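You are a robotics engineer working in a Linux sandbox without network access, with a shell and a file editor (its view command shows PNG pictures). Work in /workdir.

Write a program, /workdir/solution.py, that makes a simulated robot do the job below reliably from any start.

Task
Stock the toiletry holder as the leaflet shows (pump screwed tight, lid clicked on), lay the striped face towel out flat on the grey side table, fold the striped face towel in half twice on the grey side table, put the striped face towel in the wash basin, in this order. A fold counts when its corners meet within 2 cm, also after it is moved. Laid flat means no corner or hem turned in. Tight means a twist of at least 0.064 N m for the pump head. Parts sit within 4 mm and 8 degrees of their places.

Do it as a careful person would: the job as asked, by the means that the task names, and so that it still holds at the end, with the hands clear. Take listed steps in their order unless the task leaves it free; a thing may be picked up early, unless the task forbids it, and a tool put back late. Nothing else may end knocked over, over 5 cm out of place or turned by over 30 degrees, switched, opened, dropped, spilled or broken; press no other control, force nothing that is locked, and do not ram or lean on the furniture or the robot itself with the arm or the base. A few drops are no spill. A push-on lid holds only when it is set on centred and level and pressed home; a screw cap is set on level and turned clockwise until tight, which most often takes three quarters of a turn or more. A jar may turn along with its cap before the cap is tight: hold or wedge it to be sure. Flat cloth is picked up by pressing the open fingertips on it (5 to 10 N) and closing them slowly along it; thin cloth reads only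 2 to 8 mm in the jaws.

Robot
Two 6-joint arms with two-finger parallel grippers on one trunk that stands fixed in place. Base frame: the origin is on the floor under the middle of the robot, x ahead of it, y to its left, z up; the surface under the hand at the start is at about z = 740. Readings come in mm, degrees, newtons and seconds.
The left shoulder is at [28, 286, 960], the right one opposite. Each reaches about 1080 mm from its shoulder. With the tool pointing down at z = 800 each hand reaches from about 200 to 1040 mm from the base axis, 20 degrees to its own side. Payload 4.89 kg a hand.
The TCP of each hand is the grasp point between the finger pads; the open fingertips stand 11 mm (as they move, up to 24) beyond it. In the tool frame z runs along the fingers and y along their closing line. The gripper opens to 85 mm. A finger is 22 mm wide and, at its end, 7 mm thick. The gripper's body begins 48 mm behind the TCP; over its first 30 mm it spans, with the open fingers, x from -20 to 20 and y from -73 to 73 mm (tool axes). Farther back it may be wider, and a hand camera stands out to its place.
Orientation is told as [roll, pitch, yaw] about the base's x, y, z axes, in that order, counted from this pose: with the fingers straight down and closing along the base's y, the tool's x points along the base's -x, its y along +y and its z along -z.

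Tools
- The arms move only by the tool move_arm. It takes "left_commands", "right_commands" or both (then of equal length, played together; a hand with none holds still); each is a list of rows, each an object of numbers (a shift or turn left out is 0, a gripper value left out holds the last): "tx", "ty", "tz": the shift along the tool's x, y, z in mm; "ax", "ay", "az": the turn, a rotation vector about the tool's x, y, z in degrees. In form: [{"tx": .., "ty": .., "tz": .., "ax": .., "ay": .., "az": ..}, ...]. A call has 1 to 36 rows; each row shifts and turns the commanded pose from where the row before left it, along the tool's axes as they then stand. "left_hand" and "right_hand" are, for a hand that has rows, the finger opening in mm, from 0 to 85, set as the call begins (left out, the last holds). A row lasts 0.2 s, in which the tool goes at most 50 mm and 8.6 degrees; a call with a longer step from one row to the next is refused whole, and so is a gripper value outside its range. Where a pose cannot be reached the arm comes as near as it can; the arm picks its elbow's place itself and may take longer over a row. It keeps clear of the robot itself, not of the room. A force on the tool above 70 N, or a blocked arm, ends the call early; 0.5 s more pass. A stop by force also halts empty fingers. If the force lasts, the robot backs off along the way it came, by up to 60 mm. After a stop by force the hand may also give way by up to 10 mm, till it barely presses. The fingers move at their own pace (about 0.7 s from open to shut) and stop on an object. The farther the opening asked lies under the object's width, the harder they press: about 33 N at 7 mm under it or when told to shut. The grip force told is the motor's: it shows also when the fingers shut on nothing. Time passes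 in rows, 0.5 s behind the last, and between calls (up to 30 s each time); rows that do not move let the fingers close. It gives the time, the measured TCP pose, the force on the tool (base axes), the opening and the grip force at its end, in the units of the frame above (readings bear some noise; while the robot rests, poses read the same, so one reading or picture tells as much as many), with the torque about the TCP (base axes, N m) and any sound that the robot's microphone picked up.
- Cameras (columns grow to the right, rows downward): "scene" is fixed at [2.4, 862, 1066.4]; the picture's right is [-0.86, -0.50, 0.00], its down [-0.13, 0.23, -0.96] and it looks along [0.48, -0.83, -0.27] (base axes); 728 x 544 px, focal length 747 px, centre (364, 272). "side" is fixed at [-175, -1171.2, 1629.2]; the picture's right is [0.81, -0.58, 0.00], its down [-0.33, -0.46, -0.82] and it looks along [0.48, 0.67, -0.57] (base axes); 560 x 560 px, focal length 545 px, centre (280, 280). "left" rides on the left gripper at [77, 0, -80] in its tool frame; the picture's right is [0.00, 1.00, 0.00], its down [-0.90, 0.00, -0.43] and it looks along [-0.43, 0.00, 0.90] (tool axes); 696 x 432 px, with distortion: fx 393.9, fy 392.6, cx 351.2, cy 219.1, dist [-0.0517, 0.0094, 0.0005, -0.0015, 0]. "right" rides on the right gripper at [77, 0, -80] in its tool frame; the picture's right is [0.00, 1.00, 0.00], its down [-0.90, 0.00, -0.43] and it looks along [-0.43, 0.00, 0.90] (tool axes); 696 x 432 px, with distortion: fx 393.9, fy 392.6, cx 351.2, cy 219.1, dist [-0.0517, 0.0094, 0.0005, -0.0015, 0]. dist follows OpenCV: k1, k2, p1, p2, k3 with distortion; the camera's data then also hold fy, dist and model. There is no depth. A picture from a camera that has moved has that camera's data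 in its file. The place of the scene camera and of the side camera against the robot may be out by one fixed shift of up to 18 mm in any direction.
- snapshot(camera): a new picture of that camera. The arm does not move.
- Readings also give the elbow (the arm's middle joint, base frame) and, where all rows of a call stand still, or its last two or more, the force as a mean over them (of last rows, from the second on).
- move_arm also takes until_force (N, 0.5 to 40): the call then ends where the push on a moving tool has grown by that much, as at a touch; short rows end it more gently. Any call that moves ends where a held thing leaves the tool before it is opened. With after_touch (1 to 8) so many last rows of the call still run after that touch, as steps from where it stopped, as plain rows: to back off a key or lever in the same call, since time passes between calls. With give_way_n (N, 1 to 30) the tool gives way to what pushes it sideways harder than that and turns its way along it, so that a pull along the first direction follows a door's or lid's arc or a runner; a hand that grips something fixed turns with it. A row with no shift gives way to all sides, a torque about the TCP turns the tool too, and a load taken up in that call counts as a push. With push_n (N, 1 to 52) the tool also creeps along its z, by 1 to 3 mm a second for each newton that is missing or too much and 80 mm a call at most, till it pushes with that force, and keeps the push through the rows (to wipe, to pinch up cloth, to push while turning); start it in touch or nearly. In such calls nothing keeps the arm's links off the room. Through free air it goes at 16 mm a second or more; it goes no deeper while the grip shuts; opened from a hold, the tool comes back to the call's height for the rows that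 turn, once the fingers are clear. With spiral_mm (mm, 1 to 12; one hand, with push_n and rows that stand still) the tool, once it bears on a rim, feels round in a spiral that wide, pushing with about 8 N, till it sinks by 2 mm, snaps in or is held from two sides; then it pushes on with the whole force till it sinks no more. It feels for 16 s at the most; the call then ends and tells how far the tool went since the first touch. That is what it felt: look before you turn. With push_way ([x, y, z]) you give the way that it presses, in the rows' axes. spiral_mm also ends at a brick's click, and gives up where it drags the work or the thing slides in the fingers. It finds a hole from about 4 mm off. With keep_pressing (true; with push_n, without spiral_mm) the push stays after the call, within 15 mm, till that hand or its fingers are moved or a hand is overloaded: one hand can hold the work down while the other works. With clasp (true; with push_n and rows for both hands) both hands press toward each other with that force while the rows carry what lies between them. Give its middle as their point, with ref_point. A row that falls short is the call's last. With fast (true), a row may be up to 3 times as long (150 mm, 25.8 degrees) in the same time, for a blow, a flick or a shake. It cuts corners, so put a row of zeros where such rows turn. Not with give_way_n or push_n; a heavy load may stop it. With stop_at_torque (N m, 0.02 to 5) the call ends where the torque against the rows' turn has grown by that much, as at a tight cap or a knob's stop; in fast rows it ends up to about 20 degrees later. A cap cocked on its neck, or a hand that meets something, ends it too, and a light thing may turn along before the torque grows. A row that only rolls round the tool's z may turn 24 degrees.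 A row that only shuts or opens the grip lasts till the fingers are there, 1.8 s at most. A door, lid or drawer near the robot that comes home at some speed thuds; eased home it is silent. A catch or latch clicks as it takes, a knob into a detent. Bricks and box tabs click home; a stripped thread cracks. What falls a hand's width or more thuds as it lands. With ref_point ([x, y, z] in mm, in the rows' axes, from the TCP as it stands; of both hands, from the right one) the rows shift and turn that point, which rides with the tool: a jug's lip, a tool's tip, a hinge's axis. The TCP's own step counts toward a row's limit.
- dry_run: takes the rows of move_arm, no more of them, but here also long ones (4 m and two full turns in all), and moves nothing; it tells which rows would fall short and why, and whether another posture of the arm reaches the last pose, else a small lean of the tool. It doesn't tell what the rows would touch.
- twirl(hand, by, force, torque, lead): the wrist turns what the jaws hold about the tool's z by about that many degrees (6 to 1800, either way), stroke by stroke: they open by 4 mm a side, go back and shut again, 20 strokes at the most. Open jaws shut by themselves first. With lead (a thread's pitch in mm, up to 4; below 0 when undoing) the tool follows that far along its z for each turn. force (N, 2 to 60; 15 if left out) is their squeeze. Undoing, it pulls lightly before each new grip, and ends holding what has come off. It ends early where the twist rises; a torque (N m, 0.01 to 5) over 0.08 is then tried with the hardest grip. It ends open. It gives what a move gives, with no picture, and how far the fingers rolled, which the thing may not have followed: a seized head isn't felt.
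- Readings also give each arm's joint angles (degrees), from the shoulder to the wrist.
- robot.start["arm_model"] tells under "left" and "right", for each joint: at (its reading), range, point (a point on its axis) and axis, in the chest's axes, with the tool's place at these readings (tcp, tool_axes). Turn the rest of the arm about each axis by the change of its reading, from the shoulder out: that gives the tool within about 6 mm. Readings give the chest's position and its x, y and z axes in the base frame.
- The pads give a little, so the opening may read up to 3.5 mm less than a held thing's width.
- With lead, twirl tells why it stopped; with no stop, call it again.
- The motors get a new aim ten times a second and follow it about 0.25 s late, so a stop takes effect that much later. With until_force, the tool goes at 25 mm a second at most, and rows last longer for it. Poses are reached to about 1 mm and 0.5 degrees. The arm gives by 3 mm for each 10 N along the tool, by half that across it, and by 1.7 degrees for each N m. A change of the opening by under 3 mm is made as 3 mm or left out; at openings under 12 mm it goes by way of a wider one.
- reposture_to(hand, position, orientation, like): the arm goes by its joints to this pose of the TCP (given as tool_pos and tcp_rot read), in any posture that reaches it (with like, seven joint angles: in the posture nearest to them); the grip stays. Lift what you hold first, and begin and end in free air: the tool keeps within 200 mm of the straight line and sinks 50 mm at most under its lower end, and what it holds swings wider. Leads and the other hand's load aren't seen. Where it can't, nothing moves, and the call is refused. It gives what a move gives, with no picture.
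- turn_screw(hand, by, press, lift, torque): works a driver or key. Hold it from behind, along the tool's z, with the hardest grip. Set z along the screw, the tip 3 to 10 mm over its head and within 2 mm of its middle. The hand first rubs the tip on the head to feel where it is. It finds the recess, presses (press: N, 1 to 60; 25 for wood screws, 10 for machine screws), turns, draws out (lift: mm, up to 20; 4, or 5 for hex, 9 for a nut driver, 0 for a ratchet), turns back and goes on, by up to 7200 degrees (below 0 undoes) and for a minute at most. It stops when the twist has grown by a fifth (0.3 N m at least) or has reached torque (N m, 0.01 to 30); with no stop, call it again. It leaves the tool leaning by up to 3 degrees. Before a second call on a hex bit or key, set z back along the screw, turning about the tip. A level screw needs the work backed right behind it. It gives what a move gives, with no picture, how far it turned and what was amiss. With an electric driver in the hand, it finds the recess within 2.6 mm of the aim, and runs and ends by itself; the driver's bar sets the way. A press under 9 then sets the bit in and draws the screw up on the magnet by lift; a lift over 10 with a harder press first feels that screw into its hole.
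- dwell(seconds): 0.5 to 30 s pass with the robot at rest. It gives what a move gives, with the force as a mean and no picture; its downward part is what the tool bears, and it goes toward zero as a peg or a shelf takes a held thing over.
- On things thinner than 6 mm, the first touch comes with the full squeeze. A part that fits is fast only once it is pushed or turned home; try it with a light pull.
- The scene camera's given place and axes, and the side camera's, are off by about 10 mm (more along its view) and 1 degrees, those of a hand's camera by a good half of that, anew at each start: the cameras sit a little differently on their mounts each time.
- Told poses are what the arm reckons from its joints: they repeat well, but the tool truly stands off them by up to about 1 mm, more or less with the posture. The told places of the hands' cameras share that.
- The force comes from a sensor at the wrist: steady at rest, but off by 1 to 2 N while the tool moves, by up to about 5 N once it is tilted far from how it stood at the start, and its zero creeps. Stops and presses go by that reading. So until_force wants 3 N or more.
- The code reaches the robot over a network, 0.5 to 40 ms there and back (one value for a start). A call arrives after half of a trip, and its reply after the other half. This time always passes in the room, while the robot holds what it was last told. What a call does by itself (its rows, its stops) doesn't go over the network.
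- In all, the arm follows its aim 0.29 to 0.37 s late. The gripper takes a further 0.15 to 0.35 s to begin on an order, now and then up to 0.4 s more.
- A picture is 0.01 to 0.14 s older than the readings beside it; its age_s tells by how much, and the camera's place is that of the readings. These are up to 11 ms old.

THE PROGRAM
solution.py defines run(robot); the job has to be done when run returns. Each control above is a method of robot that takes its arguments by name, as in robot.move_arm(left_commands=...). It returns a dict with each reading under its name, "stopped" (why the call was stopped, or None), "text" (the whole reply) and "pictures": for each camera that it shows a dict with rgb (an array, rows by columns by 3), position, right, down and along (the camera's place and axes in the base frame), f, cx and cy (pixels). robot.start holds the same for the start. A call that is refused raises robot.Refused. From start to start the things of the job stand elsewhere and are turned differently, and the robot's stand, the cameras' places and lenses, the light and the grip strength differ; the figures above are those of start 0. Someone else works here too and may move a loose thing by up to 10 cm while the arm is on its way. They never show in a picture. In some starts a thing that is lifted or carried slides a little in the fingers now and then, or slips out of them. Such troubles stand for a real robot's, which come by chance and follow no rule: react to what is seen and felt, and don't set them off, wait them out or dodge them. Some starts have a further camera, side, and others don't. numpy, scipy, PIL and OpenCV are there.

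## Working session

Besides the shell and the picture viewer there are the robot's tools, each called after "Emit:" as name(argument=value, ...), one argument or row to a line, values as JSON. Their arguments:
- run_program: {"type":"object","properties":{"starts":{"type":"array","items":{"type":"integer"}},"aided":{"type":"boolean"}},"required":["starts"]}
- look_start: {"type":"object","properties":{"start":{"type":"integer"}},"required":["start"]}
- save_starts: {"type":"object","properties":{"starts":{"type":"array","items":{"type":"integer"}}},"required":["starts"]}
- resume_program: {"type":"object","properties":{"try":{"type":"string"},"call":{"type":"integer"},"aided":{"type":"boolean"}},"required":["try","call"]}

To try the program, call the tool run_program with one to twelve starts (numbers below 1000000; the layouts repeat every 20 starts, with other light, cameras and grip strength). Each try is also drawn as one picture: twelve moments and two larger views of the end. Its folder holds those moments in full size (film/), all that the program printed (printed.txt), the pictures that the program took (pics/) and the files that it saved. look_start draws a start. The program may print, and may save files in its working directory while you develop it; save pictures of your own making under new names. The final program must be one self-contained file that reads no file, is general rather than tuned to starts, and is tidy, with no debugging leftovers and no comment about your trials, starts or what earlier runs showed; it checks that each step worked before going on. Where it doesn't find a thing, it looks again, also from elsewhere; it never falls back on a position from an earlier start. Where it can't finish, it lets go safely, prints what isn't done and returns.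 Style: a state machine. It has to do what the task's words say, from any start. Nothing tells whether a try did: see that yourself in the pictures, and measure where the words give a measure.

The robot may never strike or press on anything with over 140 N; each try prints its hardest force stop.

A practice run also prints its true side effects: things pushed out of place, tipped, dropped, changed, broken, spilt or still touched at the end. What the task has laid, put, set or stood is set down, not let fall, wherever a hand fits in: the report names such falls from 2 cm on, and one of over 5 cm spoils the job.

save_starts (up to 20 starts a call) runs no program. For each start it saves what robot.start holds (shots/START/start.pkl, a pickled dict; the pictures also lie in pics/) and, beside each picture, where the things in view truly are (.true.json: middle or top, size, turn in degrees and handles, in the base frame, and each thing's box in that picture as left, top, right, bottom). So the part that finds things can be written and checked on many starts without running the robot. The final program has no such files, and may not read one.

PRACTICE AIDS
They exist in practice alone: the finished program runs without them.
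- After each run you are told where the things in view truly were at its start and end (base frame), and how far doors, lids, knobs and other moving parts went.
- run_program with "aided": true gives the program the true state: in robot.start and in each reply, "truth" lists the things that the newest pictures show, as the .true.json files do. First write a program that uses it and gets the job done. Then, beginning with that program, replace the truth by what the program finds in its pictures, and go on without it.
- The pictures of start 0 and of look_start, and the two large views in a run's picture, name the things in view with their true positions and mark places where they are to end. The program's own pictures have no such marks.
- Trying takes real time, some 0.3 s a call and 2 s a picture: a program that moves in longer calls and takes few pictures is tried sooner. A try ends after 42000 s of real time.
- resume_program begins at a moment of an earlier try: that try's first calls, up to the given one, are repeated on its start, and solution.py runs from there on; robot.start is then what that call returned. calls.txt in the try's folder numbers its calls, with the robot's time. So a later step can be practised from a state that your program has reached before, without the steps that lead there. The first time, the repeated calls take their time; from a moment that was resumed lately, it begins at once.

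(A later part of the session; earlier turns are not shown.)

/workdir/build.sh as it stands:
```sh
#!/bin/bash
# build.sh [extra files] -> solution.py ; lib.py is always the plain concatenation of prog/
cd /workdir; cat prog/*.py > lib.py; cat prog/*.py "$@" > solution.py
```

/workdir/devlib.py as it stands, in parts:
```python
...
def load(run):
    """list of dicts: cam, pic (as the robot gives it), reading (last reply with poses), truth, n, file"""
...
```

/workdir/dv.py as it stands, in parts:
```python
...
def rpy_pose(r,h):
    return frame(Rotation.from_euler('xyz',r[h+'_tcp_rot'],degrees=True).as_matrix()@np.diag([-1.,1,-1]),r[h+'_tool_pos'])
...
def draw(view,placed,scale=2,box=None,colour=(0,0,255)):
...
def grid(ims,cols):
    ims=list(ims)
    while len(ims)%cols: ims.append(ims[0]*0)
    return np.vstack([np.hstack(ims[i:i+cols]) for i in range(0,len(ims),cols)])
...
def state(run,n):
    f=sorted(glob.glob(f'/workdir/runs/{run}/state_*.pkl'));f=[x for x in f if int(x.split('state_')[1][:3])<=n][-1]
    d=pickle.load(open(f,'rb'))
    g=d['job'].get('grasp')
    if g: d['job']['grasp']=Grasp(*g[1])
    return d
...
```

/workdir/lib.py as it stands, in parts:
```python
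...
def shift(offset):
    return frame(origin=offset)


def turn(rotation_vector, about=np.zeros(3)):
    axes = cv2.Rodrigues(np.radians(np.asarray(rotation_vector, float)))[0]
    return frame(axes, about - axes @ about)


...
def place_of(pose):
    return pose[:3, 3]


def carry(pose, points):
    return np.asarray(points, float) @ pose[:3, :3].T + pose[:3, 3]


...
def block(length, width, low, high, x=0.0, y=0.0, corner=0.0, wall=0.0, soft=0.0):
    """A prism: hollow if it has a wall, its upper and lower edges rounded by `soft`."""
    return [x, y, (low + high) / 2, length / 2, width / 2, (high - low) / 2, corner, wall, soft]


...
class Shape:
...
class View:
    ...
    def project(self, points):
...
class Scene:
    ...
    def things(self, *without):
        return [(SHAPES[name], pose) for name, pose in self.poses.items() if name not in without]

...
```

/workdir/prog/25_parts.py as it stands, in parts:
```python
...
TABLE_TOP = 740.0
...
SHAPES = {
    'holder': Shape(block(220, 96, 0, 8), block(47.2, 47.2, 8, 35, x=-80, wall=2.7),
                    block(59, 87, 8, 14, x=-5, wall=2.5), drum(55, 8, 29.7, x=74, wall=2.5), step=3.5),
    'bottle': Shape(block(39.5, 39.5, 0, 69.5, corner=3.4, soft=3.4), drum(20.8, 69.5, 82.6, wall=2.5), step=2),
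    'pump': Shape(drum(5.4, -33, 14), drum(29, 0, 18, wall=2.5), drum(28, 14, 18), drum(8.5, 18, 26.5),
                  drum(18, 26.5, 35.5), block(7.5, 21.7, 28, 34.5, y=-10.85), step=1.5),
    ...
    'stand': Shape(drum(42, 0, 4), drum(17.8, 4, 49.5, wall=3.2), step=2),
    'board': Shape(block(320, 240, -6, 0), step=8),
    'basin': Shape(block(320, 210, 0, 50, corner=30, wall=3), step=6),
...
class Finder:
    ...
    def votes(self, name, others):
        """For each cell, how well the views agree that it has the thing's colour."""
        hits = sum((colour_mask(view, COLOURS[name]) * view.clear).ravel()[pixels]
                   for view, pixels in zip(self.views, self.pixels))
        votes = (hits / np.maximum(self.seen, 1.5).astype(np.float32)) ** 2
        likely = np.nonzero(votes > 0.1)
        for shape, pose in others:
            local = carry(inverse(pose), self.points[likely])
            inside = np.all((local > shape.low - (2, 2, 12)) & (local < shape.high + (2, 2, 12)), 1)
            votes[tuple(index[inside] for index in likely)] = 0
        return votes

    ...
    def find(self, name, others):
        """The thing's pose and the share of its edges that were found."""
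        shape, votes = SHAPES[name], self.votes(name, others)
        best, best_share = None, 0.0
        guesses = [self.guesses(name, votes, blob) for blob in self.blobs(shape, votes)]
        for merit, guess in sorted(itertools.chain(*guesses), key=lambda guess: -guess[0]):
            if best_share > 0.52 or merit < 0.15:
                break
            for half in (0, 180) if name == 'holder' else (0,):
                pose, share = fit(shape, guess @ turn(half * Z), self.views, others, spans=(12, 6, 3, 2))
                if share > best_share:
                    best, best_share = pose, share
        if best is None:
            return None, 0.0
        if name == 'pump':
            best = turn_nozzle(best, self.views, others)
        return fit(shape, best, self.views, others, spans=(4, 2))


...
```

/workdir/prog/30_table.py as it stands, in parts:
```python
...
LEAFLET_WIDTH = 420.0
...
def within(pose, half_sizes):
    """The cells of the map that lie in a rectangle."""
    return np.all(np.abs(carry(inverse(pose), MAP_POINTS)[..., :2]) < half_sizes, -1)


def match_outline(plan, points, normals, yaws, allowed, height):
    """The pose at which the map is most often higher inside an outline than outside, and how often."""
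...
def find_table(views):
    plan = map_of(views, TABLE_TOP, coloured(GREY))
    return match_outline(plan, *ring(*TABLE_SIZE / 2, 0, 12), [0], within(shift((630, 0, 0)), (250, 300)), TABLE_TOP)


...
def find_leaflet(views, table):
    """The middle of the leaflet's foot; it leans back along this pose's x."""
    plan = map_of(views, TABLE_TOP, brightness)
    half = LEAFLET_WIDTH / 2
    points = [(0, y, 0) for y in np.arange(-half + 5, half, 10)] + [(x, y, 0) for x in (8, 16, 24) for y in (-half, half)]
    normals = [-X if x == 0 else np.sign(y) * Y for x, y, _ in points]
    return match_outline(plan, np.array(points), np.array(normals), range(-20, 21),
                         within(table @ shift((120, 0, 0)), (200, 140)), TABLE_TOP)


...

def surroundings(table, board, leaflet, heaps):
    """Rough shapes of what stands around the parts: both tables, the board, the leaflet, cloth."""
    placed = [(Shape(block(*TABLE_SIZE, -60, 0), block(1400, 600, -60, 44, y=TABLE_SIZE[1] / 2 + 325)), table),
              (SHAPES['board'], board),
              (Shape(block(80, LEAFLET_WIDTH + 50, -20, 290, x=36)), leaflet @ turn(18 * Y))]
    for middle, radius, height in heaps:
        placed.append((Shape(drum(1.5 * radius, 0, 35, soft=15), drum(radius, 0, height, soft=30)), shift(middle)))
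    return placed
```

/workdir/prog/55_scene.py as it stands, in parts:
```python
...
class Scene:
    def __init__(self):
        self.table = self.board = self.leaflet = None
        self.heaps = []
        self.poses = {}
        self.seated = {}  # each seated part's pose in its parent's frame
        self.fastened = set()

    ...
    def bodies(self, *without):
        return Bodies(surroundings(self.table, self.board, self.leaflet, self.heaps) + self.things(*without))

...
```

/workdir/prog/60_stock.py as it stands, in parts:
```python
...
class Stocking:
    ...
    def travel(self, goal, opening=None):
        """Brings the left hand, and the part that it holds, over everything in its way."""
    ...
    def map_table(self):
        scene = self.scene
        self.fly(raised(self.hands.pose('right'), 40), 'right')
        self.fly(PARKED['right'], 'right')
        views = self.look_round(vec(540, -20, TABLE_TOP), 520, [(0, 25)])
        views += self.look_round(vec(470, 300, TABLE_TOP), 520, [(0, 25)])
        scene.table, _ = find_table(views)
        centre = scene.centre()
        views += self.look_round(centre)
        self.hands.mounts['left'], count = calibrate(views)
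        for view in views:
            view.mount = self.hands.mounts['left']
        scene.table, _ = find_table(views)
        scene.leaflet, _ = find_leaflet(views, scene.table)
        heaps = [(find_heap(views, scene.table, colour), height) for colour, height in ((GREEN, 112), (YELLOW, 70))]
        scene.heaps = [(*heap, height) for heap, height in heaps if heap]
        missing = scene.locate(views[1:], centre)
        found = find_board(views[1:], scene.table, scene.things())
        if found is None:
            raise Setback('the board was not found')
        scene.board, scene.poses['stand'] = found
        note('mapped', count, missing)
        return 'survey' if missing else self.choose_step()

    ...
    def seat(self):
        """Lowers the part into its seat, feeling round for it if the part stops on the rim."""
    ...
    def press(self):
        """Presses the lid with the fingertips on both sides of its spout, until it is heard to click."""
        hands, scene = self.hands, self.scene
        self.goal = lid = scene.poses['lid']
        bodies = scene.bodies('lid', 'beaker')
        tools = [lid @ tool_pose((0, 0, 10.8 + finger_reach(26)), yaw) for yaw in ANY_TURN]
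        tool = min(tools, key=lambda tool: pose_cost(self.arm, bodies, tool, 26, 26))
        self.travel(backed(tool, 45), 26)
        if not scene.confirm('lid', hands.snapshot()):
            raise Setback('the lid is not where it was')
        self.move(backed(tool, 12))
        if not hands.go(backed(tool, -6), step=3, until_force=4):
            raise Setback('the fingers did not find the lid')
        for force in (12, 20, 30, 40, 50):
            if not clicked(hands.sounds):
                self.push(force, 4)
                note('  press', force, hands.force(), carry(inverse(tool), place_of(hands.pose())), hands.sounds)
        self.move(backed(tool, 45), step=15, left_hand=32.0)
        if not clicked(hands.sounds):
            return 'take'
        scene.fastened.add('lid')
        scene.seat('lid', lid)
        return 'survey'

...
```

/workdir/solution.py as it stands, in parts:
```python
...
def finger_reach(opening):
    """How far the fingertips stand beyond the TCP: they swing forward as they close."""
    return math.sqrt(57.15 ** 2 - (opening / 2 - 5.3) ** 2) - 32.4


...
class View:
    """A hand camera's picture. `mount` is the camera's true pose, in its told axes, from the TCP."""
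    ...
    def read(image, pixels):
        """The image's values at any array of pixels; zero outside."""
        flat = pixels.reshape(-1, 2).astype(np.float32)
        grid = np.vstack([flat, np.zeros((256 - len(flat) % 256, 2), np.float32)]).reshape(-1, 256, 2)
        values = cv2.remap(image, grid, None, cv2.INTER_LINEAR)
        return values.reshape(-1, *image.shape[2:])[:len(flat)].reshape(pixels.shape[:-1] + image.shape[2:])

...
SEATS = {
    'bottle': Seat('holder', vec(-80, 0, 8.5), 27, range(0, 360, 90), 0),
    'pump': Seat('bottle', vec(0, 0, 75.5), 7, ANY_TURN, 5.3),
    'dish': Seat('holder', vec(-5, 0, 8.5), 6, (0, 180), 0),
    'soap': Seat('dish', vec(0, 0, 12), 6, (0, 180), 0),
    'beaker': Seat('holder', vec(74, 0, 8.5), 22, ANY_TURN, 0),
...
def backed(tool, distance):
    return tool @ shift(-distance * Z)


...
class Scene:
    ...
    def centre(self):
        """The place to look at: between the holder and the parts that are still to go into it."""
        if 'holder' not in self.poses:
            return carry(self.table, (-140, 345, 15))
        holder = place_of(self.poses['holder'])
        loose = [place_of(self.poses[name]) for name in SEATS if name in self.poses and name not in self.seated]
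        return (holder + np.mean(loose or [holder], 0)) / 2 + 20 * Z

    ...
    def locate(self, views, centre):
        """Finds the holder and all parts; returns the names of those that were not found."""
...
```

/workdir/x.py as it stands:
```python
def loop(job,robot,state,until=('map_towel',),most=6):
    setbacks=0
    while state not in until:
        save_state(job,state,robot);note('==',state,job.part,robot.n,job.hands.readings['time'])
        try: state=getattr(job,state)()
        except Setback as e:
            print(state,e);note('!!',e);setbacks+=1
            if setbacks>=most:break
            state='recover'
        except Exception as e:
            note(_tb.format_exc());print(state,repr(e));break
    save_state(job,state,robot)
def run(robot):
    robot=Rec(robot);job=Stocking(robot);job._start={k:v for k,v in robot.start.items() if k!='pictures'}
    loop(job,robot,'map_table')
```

```bash
cd /workdir; python - <<'EOF'
p='/workdir/prog/60_stock.py';s=open(p).read()
s=s.replace("10.8 + finger_reach(26)), yaw)","10.8 + finger_reach(33)), yaw)").replace("bodies, tool, 26, 26))","bodies, tool, 33, 33))").replace("self.travel(backed(tool, 45), 26)","self.travel(backed(tool, 45), 33)").replace("left_hand=32.0","left_hand=38.0")
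open(p,'w').write(s)
EOF
./build.sh dev_tail.py x.py; python -m pyflakes solution.py 2>/dev/null | head; cat > t5.py <<'EOF'
from dv import *
# dry test of the survey logic on recorded pictures
lib.note=lambda *w: print(*w)
run,n='014_start5',214
D=devlib.load(run);s=state(run,n)
V=[View(d['pic'],rpy_pose(d['reading'],'left'),d['reading']['left_grip_width'],s['mounts']['left']) for d in D if d['n']>n][:4]
sc=Scene();vars(sc).update(s['scene']);sc.fastened={'pump'}
for k in SEATS: sc.seat(k,sc.poses[k])
t=time.time();print(sc.locate(V,sc.centre()),list(sc.seated),time.time()-t)
sc.seated={};del sc.poses['soap']
t=time.time();print(sc.locate(V,sc.centre()),list(sc.seated),time.time()-t)
EOF
export OMP_NUM_THREADS=1 OPENBLAS_NUM_THREADS=1; python t5.py
```

```text
  track holder 0.44 0.88 [ 0.  -0.2  0.3]
  sits lid 0.44 0.59 1.2 0.9
  sits soap 0.59 0.64 1.6 0.96
  sits pump 0.3 0.3 1.0 0.91
[] ['bottle', 'pump', 'dish', 'soap', 'beaker', 'lid'] 0.6549892425537109
  track holder 0.44 0.88 [-0.  0.  0.]
  track lid 0.59 0.89 [-0.4 -0.1  1.5]
  track beaker 0.43 0.62 [-0.8 -2.   1. ]
  track dish 0.55 0.44 [-0.2 -0.4  1. ]
  track pump 0.3 0.91 [ 0.1 -0.3 -0.1]
  track bottle 0.62 0.85 [0.2 0.5 1.2]
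  find soap 0.71
  misfit bottle [ 0.4 -0.3  1.2] 1.7
  misfit pump [-1.1 -0.8 -5.4] 0.8
  misfit dish [-0.4  0.3  1. ] 1.4
  misfit beaker [-1.8  1.2  0.9] 4.5
  misfit lid [ 1.  -0.   1.6] 0.6
[] ['bottle', 'pump', 'dish', 'beaker', 'lid'] 1.417436122894287
```

```bash
cd /workdir; cat >> t5.py <<'EOF'
print(sc.poses['soap'],place_of(sc.poses['dish']))
cv2.imwrite('v/a.png',grid([draw(v,sc.things(),1) for v in V],2))
EOF
export OMP_NUM_THREADS=1 OPENBLAS_NUM_THREADS=1; python t5.py | tail -4
```

```text
[[  0.61  -0.7    0.38 835.22]
 [  0.73   0.68   0.07  95.58]
 [ -0.31   0.24   0.92 742.71]
 [  0.     0.     0.     1.  ]] [615.12 351.32 753.37]
```

View /workdir/v/a.png

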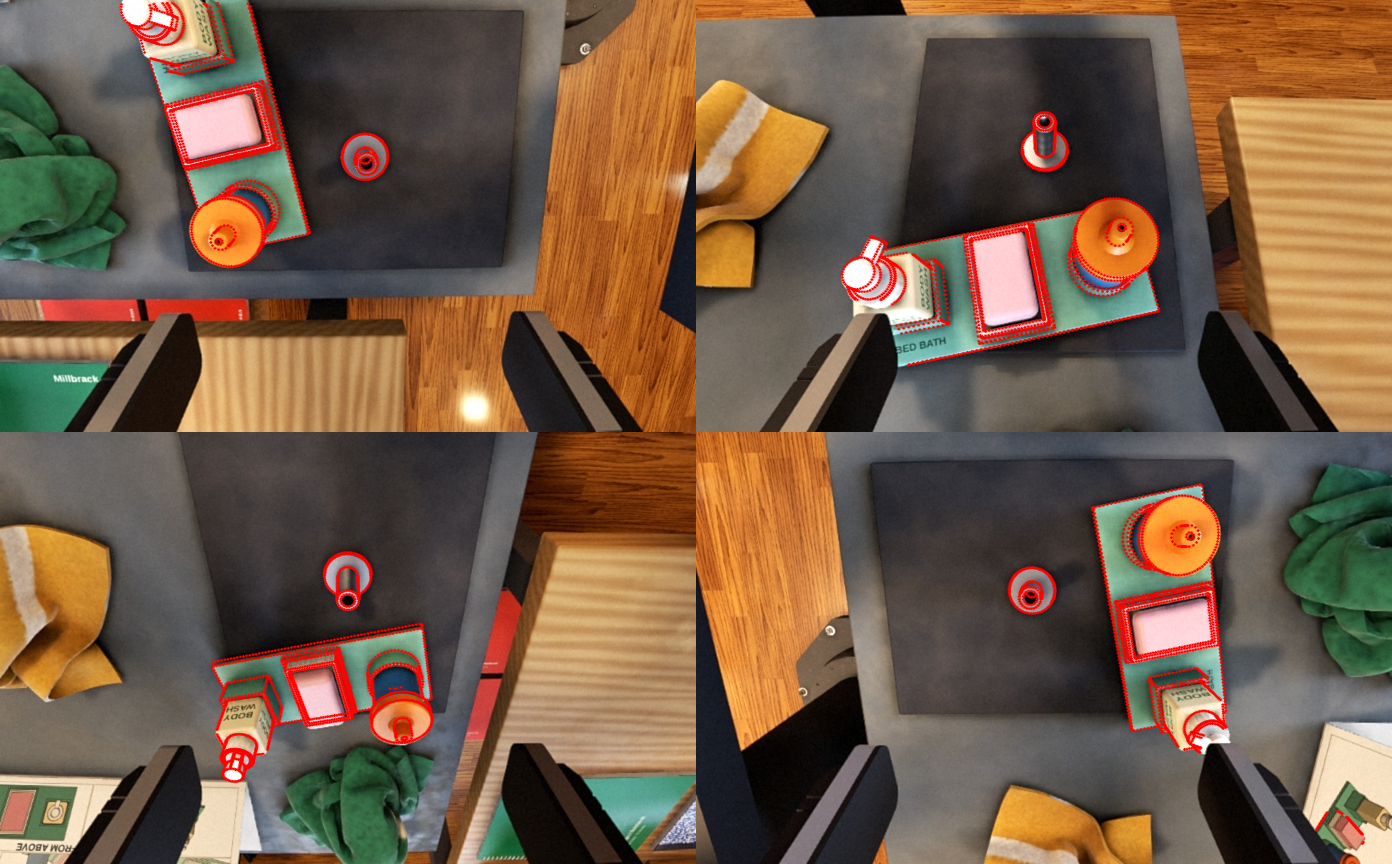

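```bash
cd /workdir; python - <<'EOF'
def edit(p,*pairs):
    s=open(p).read()
    for a,b in pairs:
        assert s.count(a)==1,(a,s.count(a))
        s=s.replace(a,b)
    open(p,'w').write(s)
open('/workdir/ed.py','w').write('''def edit(p,*pairs):
    p='/workdir/'+p;s=open(p).read()
    for a,b in pairs:
        assert s.count(a)==1,(a,s.count(a))
        s=s.replace(a,b)
    open(p,'w').write(s)
''')
edit('prog/25_parts.py',("    'board': Shape(","    'leaflet': Shape(block(80, 470, -20, 290, x=36)),\n    'board': Shape("),
("votes = (hits / np.maximum(self.seen, 1.5).astype(np.float32)) ** 2","votes = (hits / np.maximum(self.seen, 2).astype(np.float32)) ** 2"),
("                if share > best_share:\n","                in_sight = sum(View.read(view.clear, view.project(carry(pose, shape.middle))) for view in self.views)\n                if share > best_share and in_sight > 1:\n"))
edit('prog/30_table.py',('''    """The middle of the leaflet's foot; it leans back along this pose's x."""''','''    """The leaflet's pose, at the middle of its foot. It stands on the table and leans back."""'''),
("""    return match_outline(plan, np.array(points), np.array(normals), range(-20, 21),
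                         within(table @ shift((120, 0, 0)), (200, 140)), TABLE_TOP)
""","""    foot, _ = match_outline(plan, np.array(points), np.array(normals), range(-20, 21),
                            within(table @ shift((120, 0, 0)), (200, 140)), TABLE_TOP)
    return foot @ turn(18 * Y)
"""),
("def surroundings(table, board, leaflet, heaps):","def surroundings(table, board, heaps):"),
("both tables, the board, the leaflet, cloth.","both tables, the board, heaps of cloth."),
("""              (SHAPES['board'], board),
              (Shape(block(80, LEAFLET_WIDTH + 50, -20, 290, x=36)), leaflet @ turn(18 * Y))]""","""              (SHAPES['board'], board)]"""))
edit('prog/55_scene.py',("self.table = self.board = self.leaflet = None","self.table = self.board = None"),("self.board, self.leaflet, self.heaps","self.board, self.heaps"))
edit('prog/60_stock.py',("scene.leaflet, _ = find_leaflet","scene.poses['leaflet'] = find_leaflet"))
EOF
./build.sh dev_tail.py x.py; cat > t5.py <<'EOF'
from dv import *
import sys
lib.note=lambda *w: out.append(' '.join(map(str,w[1:])))
for st in sys.argv[1:]:
    out=[];run='014_start'+st
    D=devlib.load(run);s=state(run,13)
    V=[View(d['pic'],rpy_pose(d['reading'],'left'),d['reading']['left_grip_width'],s['mounts']['left']) for d in D][:6]
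    sc=Scene();sc.table,_=find_table(V);sc.poses['leaflet']=find_leaflet(V,sc.table)
    print(st,sc.locate(V[1:],sc.centre()),out)
EOF
export OMP_NUM_THREADS=1 OPENBLAS_NUM_THREADS=1; (python t5.py 1 11 17 >o1.txt 2>&1 & python t5.py 2 15 16 > o2.txt 2>&1; wait); cat o1.txt o2.txt
```

```text
1 [] ['holder 0.61', 'beaker 0.68', 'soap 0.83', 'lid 0.69', 'dish 0.63', 'bottle 0.64', 'pump 0.49']
11 ['dish'] ['holder 0.54', 'beaker 0.61', 'soap 0.89', 'lid 0.75', 'dish -1.0', 'bottle 0.55', 'pump 0.6', 'dish 0.35 0.21 [-1.5 -0.  -4.5]']
17 [] ['holder 0.51', 'beaker 0.61', 'soap 0.84', 'lid 0.54', 'dish 0.51', 'bottle 0.45', 'pump 0.31']
2 [] ['holder 0.48', 'beaker 0.53', 'soap 0.85', 'lid 0.58', 'dish 0.55', 'bottle 0.61', 'pump 0.48']
15 [] ['holder 0.53', 'beaker 0.67', 'soap 0.86', 'lid 0.62', 'dish 0.65', 'bottle 0.55', 'pump 0.51']
16 ['beaker'] ['holder 0.49', 'beaker 0.0', 'soap 0.76', 'lid 0.53', 'dish 0.54', 'bottle 0.51', 'pump 0.51', 'beaker 0.16 0.01 [ 0.6 -1.1  4.1]']
```

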